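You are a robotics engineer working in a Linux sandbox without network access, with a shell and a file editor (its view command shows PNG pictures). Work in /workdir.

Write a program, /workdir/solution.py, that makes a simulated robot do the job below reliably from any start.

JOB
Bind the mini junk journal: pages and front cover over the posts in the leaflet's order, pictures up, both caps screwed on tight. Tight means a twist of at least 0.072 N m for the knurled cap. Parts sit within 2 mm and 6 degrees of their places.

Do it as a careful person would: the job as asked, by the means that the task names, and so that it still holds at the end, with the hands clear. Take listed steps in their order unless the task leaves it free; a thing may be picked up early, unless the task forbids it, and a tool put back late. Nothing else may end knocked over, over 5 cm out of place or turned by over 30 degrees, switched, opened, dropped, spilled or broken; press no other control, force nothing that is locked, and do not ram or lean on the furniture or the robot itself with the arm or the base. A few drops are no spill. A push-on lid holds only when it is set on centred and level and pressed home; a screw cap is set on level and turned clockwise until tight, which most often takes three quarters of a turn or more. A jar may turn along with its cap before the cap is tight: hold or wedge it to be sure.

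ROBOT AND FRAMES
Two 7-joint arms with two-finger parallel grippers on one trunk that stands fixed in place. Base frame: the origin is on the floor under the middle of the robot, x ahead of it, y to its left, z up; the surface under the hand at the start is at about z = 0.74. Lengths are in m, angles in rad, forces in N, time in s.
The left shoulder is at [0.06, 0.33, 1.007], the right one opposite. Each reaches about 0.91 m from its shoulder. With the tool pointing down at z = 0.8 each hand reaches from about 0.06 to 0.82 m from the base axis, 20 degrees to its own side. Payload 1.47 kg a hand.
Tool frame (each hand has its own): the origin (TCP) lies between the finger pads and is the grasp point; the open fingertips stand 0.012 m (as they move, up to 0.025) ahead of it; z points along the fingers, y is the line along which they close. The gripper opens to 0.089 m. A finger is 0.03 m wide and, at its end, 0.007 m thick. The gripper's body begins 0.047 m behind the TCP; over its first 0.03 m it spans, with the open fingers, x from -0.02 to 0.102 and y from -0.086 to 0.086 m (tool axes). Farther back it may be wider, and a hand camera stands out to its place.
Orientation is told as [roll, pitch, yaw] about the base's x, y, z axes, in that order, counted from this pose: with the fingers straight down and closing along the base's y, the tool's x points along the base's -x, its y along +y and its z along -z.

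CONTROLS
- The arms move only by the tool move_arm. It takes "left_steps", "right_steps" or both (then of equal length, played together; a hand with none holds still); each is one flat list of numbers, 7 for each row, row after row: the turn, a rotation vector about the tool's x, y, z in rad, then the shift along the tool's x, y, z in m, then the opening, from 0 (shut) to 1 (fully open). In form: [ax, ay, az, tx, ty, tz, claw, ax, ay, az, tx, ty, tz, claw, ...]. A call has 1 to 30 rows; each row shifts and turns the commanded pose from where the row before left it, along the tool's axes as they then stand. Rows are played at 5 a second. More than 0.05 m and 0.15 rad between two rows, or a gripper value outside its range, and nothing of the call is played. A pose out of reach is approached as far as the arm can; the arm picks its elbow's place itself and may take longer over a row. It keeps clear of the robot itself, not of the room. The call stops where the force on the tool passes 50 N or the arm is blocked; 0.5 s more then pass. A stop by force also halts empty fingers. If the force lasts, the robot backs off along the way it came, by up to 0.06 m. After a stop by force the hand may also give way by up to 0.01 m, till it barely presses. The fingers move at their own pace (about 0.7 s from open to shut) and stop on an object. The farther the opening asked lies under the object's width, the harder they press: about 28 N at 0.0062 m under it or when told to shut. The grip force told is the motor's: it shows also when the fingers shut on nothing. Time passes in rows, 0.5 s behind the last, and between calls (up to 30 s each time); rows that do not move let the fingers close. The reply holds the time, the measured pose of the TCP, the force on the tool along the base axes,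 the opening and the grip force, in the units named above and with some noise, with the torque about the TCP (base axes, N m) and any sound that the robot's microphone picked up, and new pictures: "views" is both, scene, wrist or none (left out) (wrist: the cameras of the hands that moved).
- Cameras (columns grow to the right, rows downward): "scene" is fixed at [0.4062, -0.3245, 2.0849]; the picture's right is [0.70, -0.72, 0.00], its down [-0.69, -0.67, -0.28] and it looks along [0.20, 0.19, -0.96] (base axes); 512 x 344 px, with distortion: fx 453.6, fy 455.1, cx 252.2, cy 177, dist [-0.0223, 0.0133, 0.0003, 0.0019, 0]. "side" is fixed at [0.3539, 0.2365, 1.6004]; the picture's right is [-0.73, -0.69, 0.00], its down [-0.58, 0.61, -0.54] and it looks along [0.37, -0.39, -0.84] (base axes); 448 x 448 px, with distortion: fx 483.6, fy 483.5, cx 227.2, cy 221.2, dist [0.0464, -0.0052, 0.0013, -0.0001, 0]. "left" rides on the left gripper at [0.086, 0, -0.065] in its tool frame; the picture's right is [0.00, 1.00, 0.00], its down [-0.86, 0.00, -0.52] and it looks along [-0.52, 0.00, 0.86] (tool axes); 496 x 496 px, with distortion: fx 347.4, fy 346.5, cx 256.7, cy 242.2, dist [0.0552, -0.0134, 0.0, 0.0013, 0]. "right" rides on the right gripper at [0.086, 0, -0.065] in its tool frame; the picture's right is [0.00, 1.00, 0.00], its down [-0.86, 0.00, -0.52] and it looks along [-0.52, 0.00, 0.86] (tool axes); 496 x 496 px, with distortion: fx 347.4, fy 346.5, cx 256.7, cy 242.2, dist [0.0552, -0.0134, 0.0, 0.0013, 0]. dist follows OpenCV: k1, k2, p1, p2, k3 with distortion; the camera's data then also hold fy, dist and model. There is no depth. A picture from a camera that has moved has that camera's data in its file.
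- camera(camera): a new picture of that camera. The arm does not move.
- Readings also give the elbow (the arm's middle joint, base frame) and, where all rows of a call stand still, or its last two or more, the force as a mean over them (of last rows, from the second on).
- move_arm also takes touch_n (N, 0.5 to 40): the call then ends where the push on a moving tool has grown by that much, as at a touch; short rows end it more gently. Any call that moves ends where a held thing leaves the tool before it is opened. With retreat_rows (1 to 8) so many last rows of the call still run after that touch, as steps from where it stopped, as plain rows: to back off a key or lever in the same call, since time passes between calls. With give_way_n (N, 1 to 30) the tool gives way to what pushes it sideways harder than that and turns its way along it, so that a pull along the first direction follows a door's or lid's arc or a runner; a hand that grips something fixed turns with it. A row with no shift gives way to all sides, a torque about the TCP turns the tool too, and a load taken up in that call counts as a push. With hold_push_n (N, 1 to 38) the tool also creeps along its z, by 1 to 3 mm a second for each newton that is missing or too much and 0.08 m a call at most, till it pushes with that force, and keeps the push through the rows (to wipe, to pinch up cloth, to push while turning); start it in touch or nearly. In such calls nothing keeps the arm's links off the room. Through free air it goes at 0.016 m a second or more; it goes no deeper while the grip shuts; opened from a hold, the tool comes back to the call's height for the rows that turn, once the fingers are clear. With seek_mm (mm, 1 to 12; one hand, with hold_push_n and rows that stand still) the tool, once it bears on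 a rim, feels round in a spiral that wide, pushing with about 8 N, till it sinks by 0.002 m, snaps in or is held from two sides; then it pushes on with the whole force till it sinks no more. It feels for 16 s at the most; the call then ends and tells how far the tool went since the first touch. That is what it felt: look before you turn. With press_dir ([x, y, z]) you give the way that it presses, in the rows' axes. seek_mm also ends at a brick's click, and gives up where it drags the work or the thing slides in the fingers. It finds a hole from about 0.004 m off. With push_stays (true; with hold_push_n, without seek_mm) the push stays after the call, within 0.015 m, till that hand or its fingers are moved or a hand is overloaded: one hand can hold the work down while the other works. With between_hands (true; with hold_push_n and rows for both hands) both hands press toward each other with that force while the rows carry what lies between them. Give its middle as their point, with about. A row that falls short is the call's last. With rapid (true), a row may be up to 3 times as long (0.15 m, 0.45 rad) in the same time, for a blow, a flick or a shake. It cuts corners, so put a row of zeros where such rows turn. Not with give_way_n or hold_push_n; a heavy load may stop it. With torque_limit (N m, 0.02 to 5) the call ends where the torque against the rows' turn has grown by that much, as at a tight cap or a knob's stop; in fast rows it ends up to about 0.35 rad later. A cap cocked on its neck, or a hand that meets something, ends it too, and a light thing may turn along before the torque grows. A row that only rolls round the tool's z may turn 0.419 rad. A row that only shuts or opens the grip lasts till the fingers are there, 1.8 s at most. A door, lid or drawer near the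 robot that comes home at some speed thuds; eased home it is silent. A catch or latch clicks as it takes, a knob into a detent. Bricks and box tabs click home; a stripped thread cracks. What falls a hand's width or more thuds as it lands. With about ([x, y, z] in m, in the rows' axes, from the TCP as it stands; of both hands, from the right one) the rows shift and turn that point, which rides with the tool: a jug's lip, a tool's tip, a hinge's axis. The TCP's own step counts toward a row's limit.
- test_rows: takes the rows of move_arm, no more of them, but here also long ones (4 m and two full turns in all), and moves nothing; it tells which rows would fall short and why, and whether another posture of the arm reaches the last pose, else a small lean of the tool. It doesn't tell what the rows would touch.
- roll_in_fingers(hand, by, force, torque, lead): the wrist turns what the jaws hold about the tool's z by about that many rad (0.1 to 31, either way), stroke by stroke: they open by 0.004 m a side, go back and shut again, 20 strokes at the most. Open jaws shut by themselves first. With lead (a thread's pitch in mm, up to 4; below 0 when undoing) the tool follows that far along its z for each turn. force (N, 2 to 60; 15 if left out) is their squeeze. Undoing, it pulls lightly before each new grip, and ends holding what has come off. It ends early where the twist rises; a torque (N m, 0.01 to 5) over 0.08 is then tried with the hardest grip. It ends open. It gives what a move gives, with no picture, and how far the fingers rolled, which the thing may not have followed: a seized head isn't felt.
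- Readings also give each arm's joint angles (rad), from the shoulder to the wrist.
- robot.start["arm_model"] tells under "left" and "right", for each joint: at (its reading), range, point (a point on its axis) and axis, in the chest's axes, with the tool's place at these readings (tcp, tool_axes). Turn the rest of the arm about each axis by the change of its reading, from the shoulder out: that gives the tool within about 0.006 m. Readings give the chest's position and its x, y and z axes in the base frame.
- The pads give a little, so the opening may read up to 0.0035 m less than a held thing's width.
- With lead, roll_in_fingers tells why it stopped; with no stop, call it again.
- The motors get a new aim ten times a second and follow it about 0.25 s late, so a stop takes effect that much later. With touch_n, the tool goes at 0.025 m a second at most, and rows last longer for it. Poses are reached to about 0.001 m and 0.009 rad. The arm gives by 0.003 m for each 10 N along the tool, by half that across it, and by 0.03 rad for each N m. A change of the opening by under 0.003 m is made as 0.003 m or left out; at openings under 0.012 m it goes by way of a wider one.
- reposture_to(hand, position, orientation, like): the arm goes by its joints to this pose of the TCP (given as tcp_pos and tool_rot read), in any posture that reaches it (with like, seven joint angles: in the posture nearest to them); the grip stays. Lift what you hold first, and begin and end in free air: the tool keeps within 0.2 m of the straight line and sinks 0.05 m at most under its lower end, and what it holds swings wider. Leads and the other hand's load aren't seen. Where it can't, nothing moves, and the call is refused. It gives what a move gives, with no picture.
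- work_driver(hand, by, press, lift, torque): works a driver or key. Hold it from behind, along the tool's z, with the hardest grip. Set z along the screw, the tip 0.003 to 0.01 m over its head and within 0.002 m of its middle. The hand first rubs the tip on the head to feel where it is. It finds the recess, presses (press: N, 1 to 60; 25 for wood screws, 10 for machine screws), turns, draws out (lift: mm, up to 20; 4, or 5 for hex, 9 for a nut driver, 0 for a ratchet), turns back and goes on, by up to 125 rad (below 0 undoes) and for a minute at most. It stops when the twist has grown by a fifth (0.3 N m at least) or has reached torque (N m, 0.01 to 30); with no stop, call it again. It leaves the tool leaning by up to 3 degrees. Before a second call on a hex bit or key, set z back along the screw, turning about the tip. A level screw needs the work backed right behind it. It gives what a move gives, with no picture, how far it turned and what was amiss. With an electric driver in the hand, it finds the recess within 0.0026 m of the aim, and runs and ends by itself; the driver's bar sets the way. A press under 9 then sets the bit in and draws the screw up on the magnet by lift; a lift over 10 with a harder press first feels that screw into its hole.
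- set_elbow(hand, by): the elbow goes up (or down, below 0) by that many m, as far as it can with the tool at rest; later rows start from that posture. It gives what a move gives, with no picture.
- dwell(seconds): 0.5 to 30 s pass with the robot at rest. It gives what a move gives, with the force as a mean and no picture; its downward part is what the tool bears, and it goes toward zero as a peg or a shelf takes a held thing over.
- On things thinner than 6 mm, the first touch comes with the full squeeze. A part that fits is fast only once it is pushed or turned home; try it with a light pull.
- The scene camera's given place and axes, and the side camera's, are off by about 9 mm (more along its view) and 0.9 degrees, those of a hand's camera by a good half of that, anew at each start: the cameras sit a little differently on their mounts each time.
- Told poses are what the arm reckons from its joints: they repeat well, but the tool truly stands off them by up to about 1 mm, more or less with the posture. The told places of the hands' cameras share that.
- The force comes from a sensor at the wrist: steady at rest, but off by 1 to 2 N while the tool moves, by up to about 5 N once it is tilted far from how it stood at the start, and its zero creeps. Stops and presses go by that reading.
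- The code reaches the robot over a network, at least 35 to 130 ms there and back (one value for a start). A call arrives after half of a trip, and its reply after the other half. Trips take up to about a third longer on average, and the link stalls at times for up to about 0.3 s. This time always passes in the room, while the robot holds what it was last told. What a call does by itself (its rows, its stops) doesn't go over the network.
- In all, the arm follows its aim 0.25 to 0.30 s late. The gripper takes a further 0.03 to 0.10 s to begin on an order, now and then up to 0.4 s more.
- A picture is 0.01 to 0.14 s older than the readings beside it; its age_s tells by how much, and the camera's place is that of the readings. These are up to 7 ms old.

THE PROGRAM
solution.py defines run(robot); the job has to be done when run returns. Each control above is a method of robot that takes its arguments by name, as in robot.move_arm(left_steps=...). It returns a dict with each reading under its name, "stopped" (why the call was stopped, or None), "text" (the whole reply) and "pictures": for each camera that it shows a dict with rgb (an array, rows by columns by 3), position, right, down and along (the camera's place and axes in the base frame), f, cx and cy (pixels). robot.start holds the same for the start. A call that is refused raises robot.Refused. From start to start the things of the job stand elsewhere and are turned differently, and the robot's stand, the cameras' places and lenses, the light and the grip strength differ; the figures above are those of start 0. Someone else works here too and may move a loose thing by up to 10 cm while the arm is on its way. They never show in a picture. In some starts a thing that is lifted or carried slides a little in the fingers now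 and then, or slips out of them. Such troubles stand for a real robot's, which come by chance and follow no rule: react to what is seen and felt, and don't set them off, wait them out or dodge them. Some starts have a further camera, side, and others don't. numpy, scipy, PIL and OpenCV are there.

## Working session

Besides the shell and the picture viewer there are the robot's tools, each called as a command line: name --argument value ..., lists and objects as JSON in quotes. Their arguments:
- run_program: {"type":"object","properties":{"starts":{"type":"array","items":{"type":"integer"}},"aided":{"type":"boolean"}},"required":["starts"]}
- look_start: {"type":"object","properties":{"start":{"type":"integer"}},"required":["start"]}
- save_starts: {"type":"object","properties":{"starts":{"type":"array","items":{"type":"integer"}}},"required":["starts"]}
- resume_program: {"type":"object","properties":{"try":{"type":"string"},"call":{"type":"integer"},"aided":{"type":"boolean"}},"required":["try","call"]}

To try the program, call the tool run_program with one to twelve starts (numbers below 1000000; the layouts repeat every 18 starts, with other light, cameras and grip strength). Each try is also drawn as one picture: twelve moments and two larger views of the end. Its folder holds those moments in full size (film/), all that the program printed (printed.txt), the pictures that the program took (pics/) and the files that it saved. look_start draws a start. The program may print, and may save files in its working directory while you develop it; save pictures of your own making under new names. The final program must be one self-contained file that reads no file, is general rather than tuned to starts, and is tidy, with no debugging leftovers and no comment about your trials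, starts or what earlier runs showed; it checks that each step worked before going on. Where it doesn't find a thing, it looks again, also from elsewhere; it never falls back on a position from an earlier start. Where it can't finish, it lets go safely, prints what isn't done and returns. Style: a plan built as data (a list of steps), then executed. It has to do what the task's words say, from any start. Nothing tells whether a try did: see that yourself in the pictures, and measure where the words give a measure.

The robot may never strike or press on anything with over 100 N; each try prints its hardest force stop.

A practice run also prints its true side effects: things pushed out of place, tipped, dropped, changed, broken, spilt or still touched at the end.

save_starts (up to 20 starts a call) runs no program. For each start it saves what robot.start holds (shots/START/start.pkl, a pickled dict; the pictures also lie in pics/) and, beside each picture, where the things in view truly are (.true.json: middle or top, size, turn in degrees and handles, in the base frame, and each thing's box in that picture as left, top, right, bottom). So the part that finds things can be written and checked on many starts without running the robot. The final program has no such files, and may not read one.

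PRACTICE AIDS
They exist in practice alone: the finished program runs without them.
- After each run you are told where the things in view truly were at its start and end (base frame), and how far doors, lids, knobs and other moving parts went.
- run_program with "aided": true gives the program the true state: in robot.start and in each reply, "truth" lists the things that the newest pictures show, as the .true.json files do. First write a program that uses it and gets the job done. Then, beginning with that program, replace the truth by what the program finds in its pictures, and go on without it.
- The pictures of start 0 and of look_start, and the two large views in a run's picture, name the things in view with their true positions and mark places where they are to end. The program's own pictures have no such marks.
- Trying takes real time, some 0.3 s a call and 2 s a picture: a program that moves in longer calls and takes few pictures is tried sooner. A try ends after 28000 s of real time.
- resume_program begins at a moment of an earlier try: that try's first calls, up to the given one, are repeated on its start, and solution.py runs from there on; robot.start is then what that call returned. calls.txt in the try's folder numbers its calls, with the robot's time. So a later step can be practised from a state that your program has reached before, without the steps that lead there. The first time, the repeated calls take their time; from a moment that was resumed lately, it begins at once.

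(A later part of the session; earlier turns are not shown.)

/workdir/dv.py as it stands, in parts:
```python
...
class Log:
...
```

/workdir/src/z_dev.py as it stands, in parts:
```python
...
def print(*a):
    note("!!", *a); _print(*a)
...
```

View /workdir/v/a.png

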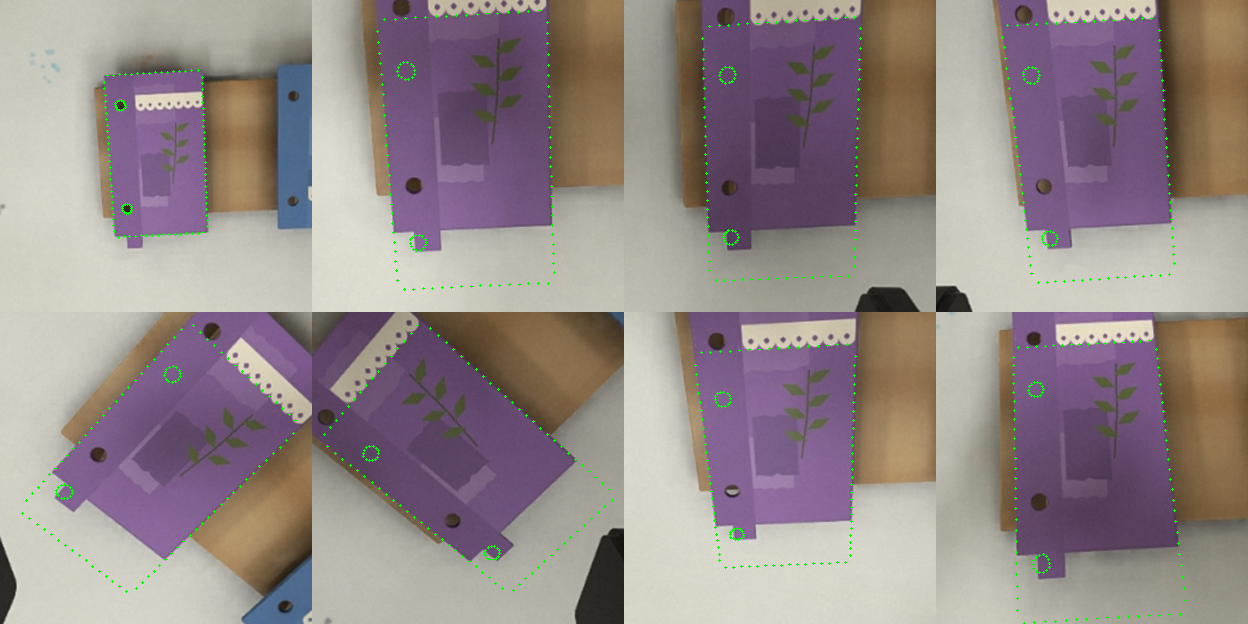

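```bash
cd /workdir && for s in 1013 1014 1020; do echo == $s; awk '/== put the purple/{p=1} /== put the front/{p=0} p' runs/041_start$s/notes.txt | grep "held\|down\|posts \|!!\|seated" | cut -c1-125 | sed 's/<.*//' ; done
```

```text
== 1013
172 317s held 0.745 [0.642 0.495 1.1] [-0.0254 -1.5 0.0185]
172 317s posts 0.795 [0.161 0.0040 -0.985 0.166 0.361 -0.985] 
174 320s down False 6.6 [0.0110 -0.242 -6.9] [-0.500 0.400 0.300]
177 324s held 0.720 [-0.103 -0.247 0.554] [0.122 0.154 0.0301]
177 324s posts 0.833 [0.0807 -0.0420 0.327 0.0843 0.162 0.327] 
179 327s down False 6.2 [-0.586 -0.139 -6.4] [-0.400 0.500 0.0000]
182 330s held 0.696 [-0.0742 0.199 -0.0449] [-0.195 -0.659 -0.0254]
182 330s posts 0.808 [-0.0186 -0.0749 -0.0267 -0.0176 -0.0225 -0.0267] 
184 333s down False 5.8 [0.204 0.370 -6.0] [-0.400 0.400 0.100]
187 337s held 0.689 [0.290 -0.0023 -0.0849] [0.289 0.672 -0.0070]
187 337s posts 0.792 [0.518 -0.137 -0.113 0.519 -0.0848 -0.113] 
189 341s down False 6.3 [-0.288 -0.719 -6.1] [-0.300 0.700 0.0000]
192 345s held 0.663 [-0.0177 0.210 -0.0677] [-0.248 -0.595 0.0214]
192 345s posts 0.846 [-0.630 -0.242 0.0071 -0.629 -0.185 0.0071] 
194 349s down False 6.0 [-0.0448 0.281 -5.1] [-0.500 0.400 -0.100]
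197 354s held 0.674 [-0.122 -0.0457 -0.0507] [-0.0348 0.229 0.0356]
197 354s posts 0.818 [-0.160 -0.853 0.149 -0.151 -0.490 0.149] 
199 356s down False 6.2 [-0.545 -0.295 -6.4] [-0.500 0.400 0.200]
200 357s !! put the purple page over the posts: the purple page does not go over the posts
224 407s held 0.691 [0.453 0.252 2.1] [0.144 -0.615 0.0439]
224 407s posts 0.795 [0.310 0.346 -0.826 0.325 0.878 -0.826] 
226 410s down False 7.0 [0.163 0.0368 -7.3] [-0.200 0.500 0.200]
227 411s held 0.780 [-0.105 -0.192 -0.0834] [0.266 0.0143 0.0297]
230 416s seated 0.812 [-0.196 0.0547 1.3] [1.4 0.207 0.175] True
== 1014
170 290s held 0.771 [0.273 -0.139 1.3] [-0.0358 -2.0 -0.694]
170 290s posts 0.857 [0.280 -0.748 -0.491 0.276 0.216 -0.491] 
172 293s down False 6.1 [-0.0209 0.0574 -5.9] [-0.600 0.100 0.200]
175 297s held 0.748 [0.195 0.132 -0.199] [-0.0470 -0.0938 0.0138]
175 297s posts 0.987 [0.0711 -0.123 -0.391 0.0708 -0.194 -0.391] 
177 300s down False 6.2 [-0.0700 -0.353 -6.7] [-0.500 0.200 0.400]
180 303s held 0.729 [-0.184 -0.0399 -0.141] [-0.0341 0.0546 0.0237]
180 303s posts 0.961 [0.288 -0.312 -0.184 0.290 0.0791 -0.183] 
182 306s down False 6.4 [0.337 0.0363 -6.4] [-0.500 -0.100 0.300]
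185 309s held 0.748 [0.332 -0.186 0.117] [0.0279 -0.0503 0.0218]
185 309s posts 0.896 [0.950 0.0181 0.201 0.951 0.0924 0.201] 
187 312s down False 6.3 [-0.0867 -0.0502 -6.8] [-0.500 0.100 0.500]
190 316s held 0.726 [0.0200 0.0241 -0.0194] [-0.0718 0.0027 0.0014]
190 316s posts 0.831 [-0.373 -0.229 0.258 -0.374 -0.314 0.258] 
192 319s down True 6.3 [0.110 0.308 -3.9] [-0.300 0.200 0.400]
195 322s held 0.736 [-0.511 0.470 -0.0337] [0.119 0.0101 -0.0448]
195 322s posts 0.935 [0.540 -0.0789 -0.230 0.540 -0.0337 -0.230] 
197 325s down False 6.3 [0.112 -0.0314 -6.2] [-0.500 0.0000 0.300]
198 326s !! put the purple page over the posts: the purple page does not go over the posts
222 369s held 0.792 [0.716 -0.0001 1.0] [0.0507 -1.5 -0.279]
222 369s posts 0.909 [0.442 -0.481 -1.1 0.447 0.0183 -1.1] 
224 372s down True 7.1 [0.524 0.593 -3.6] [-0.500 0.200 0.400]
227 376s held 0.762 [-0.200 -0.133 -0.151] [-0.0256 -0.0392 -0.117]
227 376s posts 0.909 [0.466 0.266 0.0258 0.469 0.431 0.0259] 
229 379s down False 7.2 [-0.214 -0.843 -7.0] [-0.300 0.0000 0.300]
230 380s held 0.762 [-0.0598 0.366 0.176] [0.0472 0.291 0.124]
233 384s seated 0.884 [0.735 -0.0038 1.7] [0.752 0.716 0.354] True
== 1020
226 408s held 0.820 [0.527 -0.465 1.3] [0.0369 -1.9 -0.190]
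226 408s posts 0.909 [0.176 0.186 -1.6 0.176 0.280 -1.6] 
228 410s down False 6.0 [-0.169 -0.366 -6.2] [0.200 -0.200 0.100]
231 414s held 0.784 [-0.0091 0.0789 0.0663] [0.0741 -0.0009 0.0179]
231 414s posts 0.948 [0.0982 -0.0604 0.0304 0.0982 -0.0417 0.0304] 
233 417s down False 6.0 [-0.103 0.194 -5.9] [0.200 -0.300 0.100]
236 420s held 0.752 [-0.0064 0.204 0.0252] [0.0436 -0.0430 0.0189]
236 420s posts 0.936 [0.0913 -0.0952 -0.140 0.0916 0.0284 -0.140] 
238 423s down True 5.9 [0.637 0.848 -3.1] [0.100 -0.200 0.300]
241 427s held 0.784 [0.111 -0.273 -0.141] [-0.0717 0.0045 -0.0114]
241 427s posts 0.934 [1.3 0.390 0.502 1.3 0.325 0.502] 
243 430s down False 6.1 [-0.277 -0.426 -5.9] [0.200 -0.300 0.100]
246 433s held 0.752 [0.0884 0.507 -0.236] [-0.0218 0.0186 -0.0253]
246 433s posts 0.857 [-0.537 -0.186 -0.471 -0.536 -0.134 -0.471] 
248 436s down False 6.3 [-0.308 -0.0588 -6.6] [0.100 -0.200 0.100]
251 439s held 0.740 [-0.226 -0.0942 0.530] [0.0593 -0.0115 0.0090]
251 439s posts 0.883 [-0.369 -0.343 0.140 -0.369 -0.338 0.140] 
253 442s down True 5.8 [0.748 0.412 -3.4] [0.300 -0.200 0.200]
254 443s !! put the purple page over the posts: the purple page does not go over the posts
278 487s held 0.810 [0.758 0.237 0.942] [0.172 -1.4 -0.210]
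278 487s posts 0.961 [0.168 -0.138 -1.3 0.168 -0.299 -1.3] 
280 490s down False 7.3 [-0.210 0.199 -7.4] [0.300 -0.200 0.100]
281 491s held 0.738 [-0.0729 0.106 0.0609] [0.0878 0.0771 0.0156]
284 495s seated 0.866 [-0.113 -0.0145 1.9] [0.935 0.211 0.227] True
```

```bash
cd /workdir && cat > t24.py <<'E'
import glob,re,collections,sys,numpy as np
D=collections.defaultdict(list)
for f in sum((glob.glob(f'runs/{r}_*/notes.txt') for r in sys.argv[1:]),[]):
    cur=None
    for l in open(f):
        m=re.search(r'== put the (\w+)',l)
        if m: cur=m[1]
        m=re.match(r'\d+ \d+s down (\w+) (\S+) \[\S+ \S+ (\S+)\]',l)
        if m: D[cur].append((m[1]=='True',float(m[2]),-float(m[3])))
for k,v in D.items():
    a=np.array(v); free=a[a[:,0]==0]; st=a[a[:,0]==1]
    print(k,len(a),'spare',np.percentile(a[:,1],[0,25,50,100]).round(1),'free descent',np.percentile(free[:,2],[0,25,50,100]).round(1),'stopped',np.sort(st[:,2]).round(1))
E
python3 t24.py 037 041; grep -A12 "take journal" runs/041_start1020/notes.txt | grep -v survey | cut -c1-110 | head -24; python3 - <<'E'
from dv import *
for run,rng in (('041_start1020',list(range(59,66))+list(range(79,84))+list(range(98,104))+list(range(118,127))),):
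    L=Log(run)
    for n in rng:
        _,k,a,o=L.L[n]; print(n,k,o['time'],o['right_tcp_pos'],o['right_tool_rot'],o['right_grip_width'],o['right_grasp_force'],o['right_force'],bool(o['stopped']))
E
```

```text
blue 30 spare [13.  14.2 14.6 15.6] free descent [12.7 14.  14.5 16. ] stopped [4.2 4.3 4.4 4.4 4.8 5.  5.1]
yellow 24 spare [11.6 12.  12.5 13.5] free descent [11.2 11.7 12.4 14.3] stopped [4.4]
green 26 spare [ 9.1  9.9 10.5 16.4] free descent [ 9.2 10.  10.5 16.7] stopped [4.5 4.6 4.7]
pink 31 spare [ 7.   7.9  8.6 13.7] free descent [ 7.   7.8  8.6 13.8] stopped [2.5 4.4 4.4 4.5 4.6 4.7 5.5]
purple 66 spare [5.8 6.2 6.7 8.3] free descent [5.1 6.4 6.9 8.5] stopped [3.1 3.4 3.5 3.6 3.6 3.9 4.  4.  4.2 4.2 4.4 4.6]
front 31 spare [ 6.4  7.4  8.1 12.7] free descent [ 6.3  7.6  8.1 12.8] stopped [4.  4.2 4.3 4.4 4.7 5. ]
60 124s take journal 0.0048 20.1 [0.577 0.149 -0.0451] [0.200 0.100 0.0000]
63 128s STOP stopped in row 5 (right hand): the held thing left the tool; the commanded pose is now the measur
63 128s !! lay the back cover within reach of both hands: stopped in row 5 (right hand): the held thing left t
64 128s == lay the back cover within reach of both hands
69 138s caps [0.757 -0.233 0.746] [0.747 -0.0763 0.746]
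73 152s locate back cover 0.828 1.0 0.0000 <0.6604 -0.0773 0.7430 69.4>
--
79 162s take journal 0.0048 20.8 [0.0225 0.359 -0.345] [0.100 0.100 0.300]
82 165s STOP stopped in row 3 (right hand): the held thing left the tool; the commanded pose is now the measur
82 165s !! lay the back cover within reach of both hands: stopped in row 3 (right hand): the held thing left t
83 166s == lay the back cover within reach of both hands
88 177s caps [0.757 -0.234 0.746] [0.747 -0.0753 0.746]
92 190s locate back cover 0.831 1.0 0.0000 <0.6557 -0.0760 0.7430 68.2>
--
98 201s take journal 0.0048 19.9 [-0.0730 0.237 -0.144] [0.500 0.0000 0.300]
102 207s STOP stopped in row 5 (right hand): the held thing left the tool; the commanded pose is now the measu
102 207s !! lay the back cover within reach of both hands: stopped in row 5 (right hand): the held thing left 
103 208s == lay the back cover within reach of both hands
108 218s caps [0.757 -0.233 0.746] [0.746 -0.0766 0.746]
112 231s locate back cover 0.874 0.881 0.0000 <0.6578 -0.0779 0.7430 6.7>
--
118 241s take journal 0.0048 20.5 [0.0673 0.0662 -0.244] [0.500 0.100 0.200]
130 258s locate back cover 0.868 1.0 0.0000 <0.6573 -0.0768 0.7430 -90.2>
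130 258s spot 0.528 <0.6560 -0.0760 0.7430 -90.0> 0.528
59 move_arm 122.5 [0.6203, -0.0904, 0.7744] [0.002, -0.002, -1.344] 0.0165 0.0 [0.1, 0.1, 0.0] False
60 move_arm 124.1 [0.6202, -0.0904, 0.7743] [0.002, -0.002, -1.344] 0.0048 20.1 [0.2, 0.1, 0.0] False
61 move_arm 125.3 [0.6193, -0.0912, 0.8065] [0.0, -0.002, -1.344] 0.0048 20.4 [0.2, 0.2, -0.4] False
62 move_arm 126.1 [0.6235, -0.0898, 0.8059] [0.0, -0.002, -1.344] 0.0048 20.2 [0.2, 0.1, -0.3] False
63 move_arm 127.5 [0.625, -0.074, 0.8069] [0.0, 0.0, -1.789] 0.0 16.3 [0.3, 0.6, 0.1] True
64 move_arm 128.4 [0.6247, -0.0741, 0.8495] [0.0, 0.0, -1.789] 0.0 16.7 [0.0, 0.2, -0.4] False
65 reposture_to 130.5 [0.6348, -0.2898, 1.0658] [-0.003, 0.62, 3.136] 0.0 16.3 [0.1, 0.6, 0.1] False
79 move_arm 162.4 [0.6257, -0.0842, 0.774] [0.0, -0.002, -1.145] 0.0048 20.8 [0.1, 0.1, 0.3] False
80 move_arm 163.6 [0.6254, -0.0845, 0.8067] [0.0, -0.002, -1.145] 0.0048 20.9 [0.3, 0.2, 0.0] False
81 move_arm 164.4 [0.6207, -0.0826, 0.8061] [0.0, -0.002, -1.145] 0.0048 20.4 [0.2, 0.1, 0.1] False
82 move_arm 165.4 [0.6233, -0.0739, 0.8061] [0.0, 0.0, -1.398] 0.0 16.5 [0.1, 0.2, 0.1] True
83 move_arm 166.4 [0.6235, -0.0743, 0.8491] [0.0, 0.0, -1.396] 0.0 16.1 [0.2, 0.1, -0.1] False
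98 move_arm 200.8 [0.6207, -0.0823, 0.7742] [0.0, 0.002, -1.164] 0.0048 19.9 [0.5, 0.0, 0.3] False
99 move_arm 202.0 [0.6209, -0.0826, 0.8061] [-0.002, 0.002, -1.164] 0.0048 20.7 [0.4, 0.1, -0.3] False
100 move_arm 202.8 [0.6208, -0.0825, 0.806] [-0.002, 0.002, -1.164] 0.0048 20.4 [0.4, 0.0, -0.2] False
101 move_arm 205.4 [0.6298, -0.0527, 0.8068] [-0.002, 0.0, -2.077] 0.0048 20.1 [0.6, 0.0, -0.1] False
102 move_arm 206.8 [0.6431, -0.0459, 0.8066] [-0.004, 0.002, -2.504] 0.0 17.4 [0.4, 0.1, 0.3] True
103 move_arm 207.8 [0.6431, -0.0461, 0.8502] [-0.002, 0.002, -2.504] 0.0 17.5 [0.6, 0.0, 0.0] False
118 move_arm 241.1 [0.6355, -0.0503, 0.7741] [-0.003, 0.002, -1.845] 0.0048 20.5 [0.5, 0.1, 0.2] False
119 move_arm 242.3 [0.6352, -0.0506, 0.8062] [-0.003, 0.002, -1.845] 0.0048 19.8 [0.6, -0.1, -0.3] False
120 move_arm 243.1 [0.6344, -0.048, 0.8062] [-0.003, 0.002, -1.845] 0.0048 20.2 [0.6, 0.0, -0.3] False
121 move_arm 244.9 [0.6515, -0.0405, 0.8065] [-0.002, 0.002, -2.405] 0.0048 20.1 [0.5, 0.0, -0.2] False
122 move_arm 246.7 [0.6717, -0.0435, 0.8055] [-0.004, 0.002, -2.971] 0.0048 20.3 [0.5, -0.2, 0.1] False
123 move_arm 248.5 [0.6861, -0.0561, 0.8061] [-0.005, 0.004, 2.752] 0.0048 20.3 [0.5, 0.0, -0.1] False
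124 move_arm 250.3 [0.686, -0.0568, 0.7742] [-0.003, 0.002, 2.754] 0.0048 20.1 [0.3, -0.1, -0.2] False
125 move_arm 251.7 [0.6861, -0.0569, 0.7743] [-0.004, 0.002, 2.749] 0.016 0.1 [0.6, 0.0, 0.3] False
126 move_arm 252.7 [0.6861, -0.0571, 0.8031] [-0.004, 0.002, 2.749] 0.016 0.1 [0.4, 0.0, -0.3] False
```

```bash
cd /workdir && cat > twist_probe.py <<'E'
import numpy as np
def run(robot):
    def truth(r):
        t=r['truth']; t=t['things'] if isinstance(t,dict) and 'things' in t else t
        tcp=np.array(r['right_tcp_pos'])
        c=min([x for x in t if x['name']=='knurled cap'],key=lambda x:np.linalg.norm(np.array(x['centre'])-tcp))
        f=[x for x in t if x['name']=='front cover'][0]
        return c['yaw']-f['yaw']
    def stroke(rate,L,angle=0.42):
        r=robot.move_arm(right_steps=[0,0,0,0,0,0,0.0]*3); y0=r['right_tool_rot'][2]
        r=robot.move_arm(right_steps=[0,0,rate,0,0,0,0.0]*int(round(angle/rate)),torque_limit=L)
        turned=(y0-r['right_tool_rot'][2]+np.pi)%(2*np.pi)-np.pi; st=r['stopped'] is not None
        robot.move_arm(right_steps=[0,0,0,0,0,0,0.27]*3)
        robot.move_arm(right_steps=[0,0,-turned/4,0,0,0,0.27]*4)
        return '%.3f:%s%.2f'%(L,'S' if st else '-',turned)
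    def look():
        return truth(robot.move_arm(right_steps=[0,0,0,0,0,0,0.27],views='wrist'))
    print(look())
    for rate in (0.03,0.07,0.14):
        print('rate',rate,*[stroke(rate,L) for L in (0.07,0.076,0.082,0.09,0.1,0.11)],look())
    robot.move_arm(right_steps=[0,0,0,0,0,0.003,0.27]*1)
    print('deeper',*[stroke(0.03,L) for L in (0.07,0.076,0.082,0.09,0.1,0.11)],look())
    robot.move_arm(right_steps=[0,0,0,0.009,0,0,0.27]*1)
    print('offset',*[stroke(0.03,L) for L in (0.07,0.076,0.082,0.09,0.1,0.11)],look())
    robot.move_arm(right_steps=[0,0,0,-0.009,0,-0.007,0.27]*1)
    print('shallow',*[stroke(0.03,L) for L in (0.07,0.076,0.082,0.09,0.1,0.11)],look())
    robot.move_arm(right_steps=[0,0,0,0,0,0.005,0.27]*1)
    r=robot.roll_in_fingers(hand='right',by=2.0,force=60,torque=0.11); print(r['text'][-330:],look())
E
cp twist_probe.py solution.py; sed -n 567,571p runs/041_start1020/calls.txt;  grep "stroke 0.05" runs/041_start1020/notes.txt | awk '$1>500 && $1<600' | cut -c1-70
```

```text
567 1117.6 s move_arm
568 1122.0 s move_arm
569 1123.4 s move_arm
570 1124.8 s move_arm
571 1126.2 s move_arm
508 952s stroke 0.0500 2.0 False -0.0100 [0.600 1.2 0.600] 22.5 [-0.12
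512 962s stroke 0.0500 2.0 False 0.0100 [3.6 -1.1 0.600] 22.4 [0.287 -
516 973s stroke 0.0500 2.0 False 0.0100 [3.4 -2.2 0.500] 22.3 [0.168 -
520 984s stroke 0.0500 2.0 False 0.0000 [4.5 -2.4 0.700] 22.0 [0.159 -
524 996s stroke 0.0500 2.0 False 0.0100 [4.2 -2.8 0.500] 21.7 [-0.0704
528 1008s stroke 0.0500 2.0 False 0.0100 [2.6 -3.2 0.700] 21.6 [0.165 
532 1018s stroke 0.0500 2.0 False 0.0000 [4.4 -4.0 0.700] 22.1 [0.0574
536 1031s stroke 0.0500 2.0 False 0.0000 [4.2 -2.5 0.700] 21.7 [-0.146
540 1041s stroke 0.0500 2.0 False -0.0100 [4.1 -3.1 0.700] 22.0 [0.051
544 1052s stroke 0.0500 2.0 False 0.0000 [2.7 -3.2 1.3] 22.2 [-0.0491 
548 1063s stroke 0.0500 2.0 False 0.0000 [1.5 -3.6 2.9] 21.2 [-0.0495 
552 1075s stroke 0.0500 2.0 False 0.0000 [2.3 -3.5 0.600] 21.8 [0.100 
556 1084s stroke 0.0500 0.910 True -0.0400 [1.6 -0.400 0.700] 22.0 [-0
572 1127s stroke 0.0500 0.0490 True -0.0200 [1.4 -0.200 1.0] 21.9 [-0.
588 1169s stroke 0.0500 0.0180 True -0.0100 [0.700 -0.300 0.800] 21.9 
```

resume_program --try "041_start1020" --call 570 --aided true

```text
start 1020: the program ran to its end; ended at 1401 s after 157 calls; force stops 0; side effects: journal front is still touched; picture: runs/042_start1020/film.png
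truly, at the start (base frame, m): back cover middle [0.653, -0.075, 0.752], turned 81.0 degrees; blue journal page middle [0.623, -0.368, 0.759], turned -66.0 degrees; yellow journal page middle [0.685, 0.042, 0.759], turned -64.0 degrees; green journal page middle [0.661, -0.455, 0.759], turned -66.0 degrees; pink journal page middle [0.6, 0.213, 0.759], turned -64.0 degrees; purple journal page middle [0.585, -0.281, 0.759], turned -66.0 degrees; front cover middle [0.646, 0.129, 0.759], turned -64.0 degrees; knurled cap middle [0.747, -0.074, 0.747], turned -123.0 degrees; knurled cap middle [0.758, -0.231, 0.747], turned -56.0 degrees; drying board middle [0.646, 0.129, 0.749], turned -64.0 degrees; drying board middle [0.626, -0.366, 0.749], turned -66.0 degrees
truly, at the end (base frame, m): back cover middle [0.662, -0.08, 0.752], turned 88.0 degrees; blue journal page middle [0.665, -0.08, 0.744], turned 88.0 degrees; yellow journal page middle [0.666, -0.08, 0.746], turned 88.0 degrees; green journal page middle [0.666, -0.08, 0.748], turned 88.0 degrees; pink journal page middle [0.665, -0.08, 0.75], turned 88.0 degrees; purple journal page middle [0.666, -0.08, 0.752], turned 88.0 degrees; front cover middle [0.662, -0.08, 0.754], turned 88.0 degrees; knurled cap middle [0.631, -0.098, 0.762], turned 72.0 degrees; knurled cap middle [0.691, -0.1, 0.762], turned -37.0 degrees; drying board middle [0.646, 0.129, 0.749], turned -64.0 degrees; drying board middle [0.626, -0.366, 0.749], turned -66.0 degrees; leaflet middle [0.976, -0.016, 0.873], turned -107.0 degrees
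-98.0
rate 0.03 0.070:S0.24 0.076:-0.42 0.082:-0.41 0.090:-0.42 0.100:-0.42 0.110:-0.42 -106.0
rate 0.07 0.070:S0.38 0.076:-0.42 0.082:S0.04 0.090:-0.42 0.100:-0.42 0.110:-0.42 -110.0
rate 0.14 0.070:S0.03 0.076:S0.04 0.082:S0.04 0.090:S0.04 0.100:-0.42 0.110:-0.42 -112.0
deeper 0.070:S0.02 0.076:S0.02 0.082:S0.01 0.090:-0.42 0.100:-0.42 0.110:-0.42 -119.0
offset 0.070:S0.02 0.076:S0.06 0.082:S0.15 0.090:S0.23 0.100:-0.42 0.110:S0.33 -124.0
shallow 0.070:S0.15 0.076:-0.42 0.082:-0.42 0.090:-0.41 0.100:-0.42 0.110:S0.07 -123.0
_moment: [-0.05, 0.13, -0.01]
right_grip_width: 0.0199
right_grasp_force: 0.0
right_joint angles: [0.447, 0.88, -0.133, 1.272, 0.11, 0.974, 0.965]
right_elbow: [0.2969, -0.2249, 1.1541]
chest position: [-0.0001, 0.0001, 1.007]
chest axes: [[1.0, 0.0, 0.0002], [0.0, 1.0, 0.0], [-0.0002, 0.0, 1.0]]
fingers rolled: 2.007
strokes: 2 -125.0
```

```bash
cd /workdir && cat > twist_probe.py <<'E'
import numpy as np
def run(robot):
    def stroke(rate,L,angle=0.3):
        r=robot.move_arm(right_steps=[0,0,0,0,0,0,0.0]*3); y0=r['right_tool_rot'][2]
        r=robot.move_arm(right_steps=[0,0,rate,0,0,0,0.0]*int(round(angle/rate)),torque_limit=L)
        turned=(y0-r['right_tool_rot'][2]+np.pi)%(2*np.pi)-np.pi; st=r['stopped'] is not None
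        robot.move_arm(right_steps=[0,0,0,0,0,0,0.27]*3)
        r=robot.move_arm(right_steps=[0,0,-turned/4,0,0,0,0.27]*4)
        return ('%.2f'%turned if st else ' -- '),r
    from scipy.spatial.transform import Rotation
    r=robot.move_arm(right_steps=[0,0,0,0,0,0,0.27]); p0=np.array(r['right_tcp_pos'])
    print('limits 0.072 0.078 0.084 0.09')
    for rep in range(3):
        for dz in (0,0.0018,0.003):
            out=[]
            for L in (0.072,0.078,0.084,0.09):
                R=Rotation.from_euler('xyz',r['right_tool_rot']).as_matrix()@np.diag([-1,1,-1])
                d=R.T@(p0-[0,0,dz]-np.array(r['right_tcp_pos']))
                r=robot.move_arm(right_steps=[0,0,0,*map(float,d),0.27]); z=r['right_tcp_pos'][2]
                s,r=stroke(0.03,L); out.append(s)
            print(dz,z,*out,r['right_force'])
E
cp twist_probe.py solution.py
```

```text
(no output)
```

resume_program --try "041_start1020" --call 570

```text
start 1020: the program ran to its end; ended at 1380 s after 181 calls; force stops 0; side effects: journal front is still touched; picture: runs/043_start1020/film.png
truly, at the start (base frame, m): back cover middle [0.653, -0.075, 0.752], turned 81.0 degrees; blue journal page middle [0.623, -0.368, 0.759], turned -66.0 degrees; yellow journal page middle [0.685, 0.042, 0.759], turned -64.0 degrees; green journal page middle [0.661, -0.455, 0.759], turned -66.0 degrees; pink journal page middle [0.6, 0.213, 0.759], turned -64.0 degrees; purple journal page middle [0.585, -0.281, 0.759], turned -66.0 degrees; front cover middle [0.646, 0.129, 0.759], turned -64.0 degrees; knurled cap middle [0.747, -0.074, 0.747], turned -123.0 degrees; knurled cap middle [0.758, -0.231, 0.747], turned -56.0 degrees; drying board middle [0.646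, 0.129, 0.749], turned -64.0 degrees; drying board middle [0.626, -0.366, 0.749], turned -66.0 degrees
truly, at the end (base frame, m): back cover middle [0.659, -0.081, 0.752], turned 87.0 degrees; blue journal page middle [0.663, -0.081, 0.744], turned 87.0 degrees; yellow journal page middle [0.663, -0.081, 0.746], turned 87.0 degrees; green journal page middle [0.663, -0.081, 0.748], turned 87.0 degrees; pink journal page middle [0.663, -0.081, 0.75], turned 87.0 degrees; purple journal page middle [0.663, -0.081, 0.752], turned 87.0 degrees; front cover middle [0.659, -0.081, 0.754], turned 87.0 degrees; knurled cap middle [0.628, -0.098, 0.762], turned 71.0 degrees; knurled cap middle [0.688, -0.101, 0.762], turned -28.0 degrees; drying board middle [0.646, 0.129, 0.749], turned -64.0 degrees; drying board middle [0.626, -0.366, 0.749], turned -66.0 degrees; leaflet middle [0.976, -0.016, 0.873], turned -107.0 degrees
limits 0.072 0.078 0.084 0.09
0 0.7845 0.23  --   --   --  [0.4, 0.1, 0.9]
0.0018 0.7826 0.01  --   --   --  [0.6, 0.1, 0.7]
0.003 0.7812 0.04 0.05  --  0.02 [0.8, 0.0, 0.7]
0 0.7848  --   --  0.02  --  [0.9, 0.2, 0.9]
0.0018 0.7825  --  0.01 0.01 0.04 [0.8, 0.0, 0.9]
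0.003 0.7818 0.01 0.02 0.02  --  [0.9, -0.3, 1.1]
0 0.7842 0.02 0.05 0.02 0.04 [0.8, 0.0, 0.9]
0.0018 0.7827 0.01 0.02 0.02 0.08 [0.8, 0.1, 0.9]
0.003 0.7816 0.01 0.03 0.05 0.11 [0.7, 0.1, 1.5]
```

```bash
cd /workdir && cat > twist_probe.py <<'E'
import numpy as np
from scipy.spatial.transform import Rotation
def run(robot):
    def rot(r): return Rotation.from_euler('xyz',r['right_tool_rot']).as_matrix()@np.diag([-1,1,-1])
    def stroke(r,rate,L,angle=0.3,centre=False):
        f0=np.array(r['right_force'])
        r=robot.move_arm(right_steps=[0,0,0,0,0,0,0.0]*3)
        fy=(rot(r).T@(np.array(r['right_force'])-f0))[1]
        if centre:
            r=robot.move_arm(right_steps=[0,0,0,0,float(fy*0.00015),0,0.0]+[0,0,0,0,0,0,0.0])
            fy=(rot(r).T@(np.array(r['right_force'])-f0))[1]
        y0=r['right_tool_rot'][2]
        r=robot.move_arm(right_steps=[0,0,rate,0,0,0,0.0]*int(round(angle/rate)),torque_limit=L)
        f=rot(r).T@(np.array(r['right_force'])-f0)
        turned=(y0-r['right_tool_rot'][2]+np.pi)%(2*np.pi)-np.pi; st=r['stopped'] is not None
        robot.move_arm(right_steps=[0,0,0,0,0,0,0.27]*3)
        r=robot.move_arm(right_steps=[0,0,-turned/4,0,0,0,0.27]*4+[0,0,0,0,0,0,0.27]*2)
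        return ('%.2f'%turned if st else ' -- ')+'(%4.1f|%4.1f %4.1f)'%(fy,f[0],f[1]),r
    r=robot.move_arm(right_steps=[0,0,0,0,0,0.0018,0.27]+[0,0,0,0,0,0,0.27]*2)
    print('limits 0.076 0.084 0.092 0.1')
    for swing in (0,0.5,0.5,0.5,0.5,-2.0):
        r=robot.move_arm(right_steps=[0,0,swing/15,0,0,0,0.27]*15+[0,0,0,0,0,0,0.27]*2)
        for centre in (False,True):
            out=[]
            for L in (0.076,0.084,0.092,0.1):
                s,r=stroke(r,0.03,L,centre=centre); out.append(s)
            print('%.2f'%((r['right_tool_rot'][2]+2*np.pi)%(2*np.pi)-np.pi),int(centre),*out)
E
cp twist_probe.py solution.py
```

```text
(no output)
```

resume_program --try "041_start1020" --call 570

```text
start 1020: the program ran to its end; ended at 1569 s after 223 calls; force stops 0; side effects: journal front is still touched; picture: runs/044_start1020/film.png
truly, at the start (base frame, m): back cover middle [0.653, -0.075, 0.752], turned 81.0 degrees; blue journal page middle [0.623, -0.368, 0.759], turned -66.0 degrees; yellow journal page middle [0.685, 0.042, 0.759], turned -64.0 degrees; green journal page middle [0.661, -0.455, 0.759], turned -66.0 degrees; pink journal page middle [0.6, 0.213, 0.759], turned -64.0 degrees; purple journal page middle [0.585, -0.281, 0.759], turned -66.0 degrees; front cover middle [0.646, 0.129, 0.759], turned -64.0 degrees; knurled cap middle [0.747, -0.074, 0.747], turned -123.0 degrees; knurled cap middle [0.758, -0.231, 0.747], turned -56.0 degrees; drying board middle [0.646, 0.129, 0.749], turned -64.0 degrees; drying board middle [0.626, -0.366, 0.749], turned -66.0 degrees
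truly, at the end (base frame, m): back cover middle [0.659, -0.08, 0.752], turned 87.0 degrees; blue journal page middle [0.663, -0.081, 0.744], turned 87.0 degrees; yellow journal page middle [0.663, -0.081, 0.746], turned 87.0 degrees; green journal page middle [0.663, -0.081, 0.748], turned 87.0 degrees; pink journal page middle [0.663, -0.081, 0.75], turned 87.0 degrees; purple journal page middle [0.663, -0.081, 0.752], turned 87.0 degrees; front cover middle [0.659, -0.08, 0.754], turned 87.0 degrees; knurled cap middle [0.628, -0.098, 0.762], turned 71.0 degrees; knurled cap middle [0.688, -0.101, 0.762], turned -48.0 degrees; drying board middle [0.646, 0.129, 0.749], turned -64.0 degrees; drying board middle [0.626, -0.366, 0.749], turned -66.0 degrees; leaflet middle [0.976, -0.016, 0.873], turned -107.0 degrees
limits 0.076 0.084 0.092 0.1
1.35 0  -- (-0.3| 0.3  0.5)  -- (-1.0| 0.7  1.2)  -- ( 0.4| 0.3  0.9)  -- ( 1.2|-0.1  0.6)
1.33 1  -- ( 0.8| 0.0  0.7)  -- ( 0.3| 0.3  2.7)  -- ( 1.0| 0.3  1.1)  -- ( 1.1| 0.1  1.3)
0.82 0 0.16( 2.6| 0.4  1.7) 0.06(-0.2| 0.4  0.1)  -- (-0.6| 0.5  0.8)  -- ( 0.1| 0.7  0.6)
0.80 1 0.22(-0.6| 0.2  0.4) 0.26(-0.5| 0.5  0.5)  -- (-0.1| 0.3  1.0)  -- ( 0.0| 0.3  0.6)
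0.30 0  -- ( 1.0| 0.5  0.9)  -- ( 1.2|-1.4  2.1)  -- ( 0.8|-1.1  1.9)  -- ( 0.1|-1.7  1.8)
0.31 1  -- ( 0.1| 0.6  0.3) 0.03( 0.6| 0.2  0.6)  -- (-0.8| 0.5  0.2)  -- ( 0.3| 0.2  0.8)
-0.19 0 0.15( 0.5| 0.3  0.1) 0.16(-0.0|-0.1 -0.6)  -- (-0.4| 0.4 -0.3) 0.29( 0.3| 0.2 -0.7)
-0.21 1 0.24(-0.4| 0.3 -0.6) 0.21( 0.1| 0.4 -1.0)  -- ( 0.4| 0.2 -0.8)  -- (-0.2| 0.2 -0.6)
-0.70 0 0.27(-0.5| 0.1 -0.7) 0.27(-0.3| 0.2 -1.1)  -- (-0.5| 0.2 -0.7)  -- (-1.0| 0.1 -0.9)
-0.72 1  -- ( 0.9| 0.1 -0.7)  -- (-0.3|-0.0 -0.7)  -- ( 0.1|-0.2 -0.5)  -- ( 0.0| 0.1  0.9)
1.28 0 0.17( 2.4| 0.7  1.7) 0.06( 0.3| 0.0  0.7)  -- ( 0.7| 0.4  0.7)  -- (-0.0| 0.4  0.9)
1.27 1 0.26(-1.0| 0.5  1.2) 0.04(-0.6| 0.2  0.5)  -- ( 0.6| 0.3  0.9)  -- ( 0.3|-0.0  2.4)
```

```bash
cd /workdir && cat > twist_probe.py <<'E'
import numpy as np
def run(robot):
    def look(rows):
        r=robot.move_arm(right_steps=rows,views='wrist')
        t=r['truth']; t=t['things'] if isinstance(t,dict) and 'things' in t else t
        tcp=np.array(r['right_tcp_pos'])
        c=min([x for x in t if x['name']=='knurled cap'],key=lambda x:np.linalg.norm(np.array(x['centre'])-tcp))
        f=[x for x in t if x['name']=='front cover'][0]
        return c['yaw']-f['yaw']
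    S=[look([0,0,0,0,0,0.0018,0.27]),0]
    def stroke(L,n):
        r=robot.move_arm(right_steps=[0,0,0,0,0,0,0.0]*3); y0=r['right_tool_rot'][2]
        r=robot.move_arm(right_steps=[0,0,0.03,0,0,0,0.0]*n,torque_limit=L)
        turned=(y0-r['right_tool_rot'][2]+np.pi)%(2*np.pi)-np.pi; st=r['stopped'] is not None
        robot.move_arm(right_steps=[0,0,0,0,0,0,0.27]*3)
        a=look([0,0,-turned/7,0,0,0,0.27]*7); S[1]+=(S[0]-a+180)%360-180; S[0]=a
        return '%2.0f%s>%3.0f'%(np.degrees(turned),'S' if st else ' ',S[1]),st
    for L in (0.025,0.035,0.045,0.055,0.065,0.075,0.085,0.095,0.11):
        out=[];stops=0
        while stops<3 and len(out)<(8 if L<0.04 else 3):
            s,st=stroke(L,27); out.append(s); stops+=st
        print(L,*out)
    print('free',*[stroke(0.3,27)[0] for _ in range(6)])
E
cp twist_probe.py solution.py; grep "stroke 0.05" runs/037_start305/notes.txt | tail -3| cut -c1-70
```

```text
443 836s stroke 0.0500 2.0 False 0.0100 [1.2 0.600 -0.500] 28.0 [-0.04
447 847s stroke 0.0500 2.0 False 0.0100 [3.5 -1.2 -0.400] 28.0 [0.0036
451 855s stroke 0.0500 0.307 True -0.0100 [1.3 -0.200 -0.200] 27.7 [0.
```

resume_program --try "041_start1020" --call 554 --aided true

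```text
start 1020: the program ran to its end; ended at 1382 s after 133 calls; force stops 0; side effects: journal front is still touched; picture: runs/045_start1020/film.png
truly, at the start (base frame, m): back cover middle [0.653, -0.075, 0.752], turned 81.0 degrees; blue journal page middle [0.623, -0.368, 0.759], turned -66.0 degrees; yellow journal page middle [0.685, 0.042, 0.759], turned -64.0 degrees; green journal page middle [0.661, -0.455, 0.759], turned -66.0 degrees; pink journal page middle [0.6, 0.213, 0.759], turned -64.0 degrees; purple journal page middle [0.585, -0.281, 0.759], turned -66.0 degrees; front cover middle [0.646, 0.129, 0.759], turned -64.0 degrees; knurled cap middle [0.747, -0.074, 0.747], turned -123.0 degrees; knurled cap middle [0.758, -0.231, 0.747], turned -56.0 degrees; drying board middle [0.646, 0.129, 0.749], turned -64.0 degrees; drying board middle [0.626, -0.366, 0.749], turned -66.0 degrees
truly, at the end (base frame, m): back cover middle [0.659, -0.081, 0.752], turned 86.0 degrees; blue journal page middle [0.662, -0.081, 0.744], turned 87.0 degrees; yellow journal page middle [0.662, -0.081, 0.746], turned 87.0 degrees; green journal page middle [0.662, -0.081, 0.748], turned 87.0 degrees; pink journal page middle [0.662, -0.081, 0.75], turned 87.0 degrees; purple journal page middle [0.663, -0.081, 0.752], turned 87.0 degrees; front cover middle [0.659, -0.081, 0.754], turned 87.0 degrees; knurled cap middle [0.628, -0.098, 0.762], turned 71.0 degrees; knurled cap middle [0.688, -0.101, 0.762], turned -42.0 degrees; drying board middle [0.646, 0.129, 0.749], turned -64.0 degrees; drying board middle [0.626, -0.366, 0.749], turned -66.0 degrees; leaflet middle [0.976, -0.016, 0.873], turned -107.0 degrees
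0.025 33S> 31  7S> 39  1S> 40
0.035  1S> 40  2S> 42  2S> 44
0.045  1S> 45  1S> 46  1S> 46
0.055 13S> 55  2S> 54  1S> 54
0.065  2S> 52  2S> 53 14S> 56
0.075  3S> 55  3S> 55  3S> 54
0.085 25S> 62 29S> 66 31S> 69
0.095 46 > 73 46 > 77 47 > 82
0.11 46 > 86 47 > 89 46 > 92
free 46 > 94 46 > 95 46 > 97 46 > 99 46 >100 46 >102
```

resume_program --try "037_start305" --call 445 --aided true

```text
start 305: the program ran to its end; ended at 1120 s after 141 calls; force stops 0; side effects: journal front is still touched; picture: runs/046_start305/film.png
truly, at the start (base frame, m): back cover middle [0.729, -0.228, 0.752], turned -83.0 degrees; blue journal page middle [0.727, -0.466, 0.759], turned -100.0 degrees; yellow journal page middle [0.66, -0.066, 0.759], turned -94.0 degrees; green journal page middle [0.711, -0.559, 0.759], turned -100.0 degrees; pink journal page middle [0.674, 0.124, 0.759], turned -94.0 degrees; purple journal page middle [0.743, -0.372, 0.759], turned -100.0 degrees; front cover middle [0.67, 0.029, 0.759], turned -94.0 degrees; knurled cap middle [0.859, -0.071, 0.747], turned -176.0 degrees; knurled cap middle [0.827, -0.39, 0.747], turned 156.0 degrees; drying board middle [0.67, 0.029, 0.749], turned -94.0 degrees
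truly, at the end (base frame, m): back cover middle [0.648, -0.175, 0.752], turned 80.0 degrees; blue journal page middle [0.652, -0.175, 0.744], turned 80.0 degrees; yellow journal page middle [0.652, -0.175, 0.746], turned 81.0 degrees; green journal page middle [0.652, -0.175, 0.748], turned 80.0 degrees; pink journal page middle [0.652, -0.175, 0.75], turned 80.0 degrees; purple journal page middle [0.652, -0.175, 0.752], turned 81.0 degrees; front cover middle [0.648, -0.175, 0.754], turned 81.0 degrees; knurled cap middle [0.615, -0.188, 0.762], turned 12.0 degrees; knurled cap middle [0.674, -0.198, 0.762], turned 159.0 degrees; drying board middle [0.67, 0.029, 0.749], turned -94.0 degrees; drying board middle [0.731, -0.466, 0.749], turned -100.0 degrees; leaflet middle [1.014, -0.107, 0.873], turned -98.0 degrees
0.025 47 > 46 46 > 93 31S>122  7S>129  1S>130
0.035  1S>131  1S>133  1S>133
0.045  1S>134  1S>135  1S>136
0.055  1S>137  1S>138  1S>139
0.065  3S>142  2S>142  2S>142
0.075  1S>142  1S>143  1S>143
0.085 15S>151 33S>158  1S>160
0.095  1S>163  1S>164  5S>167
0.11  3S>167  6S>169  7S>170
free 46 >175 47 >179 47 >184 47 >188 47 >193 46 >197
```

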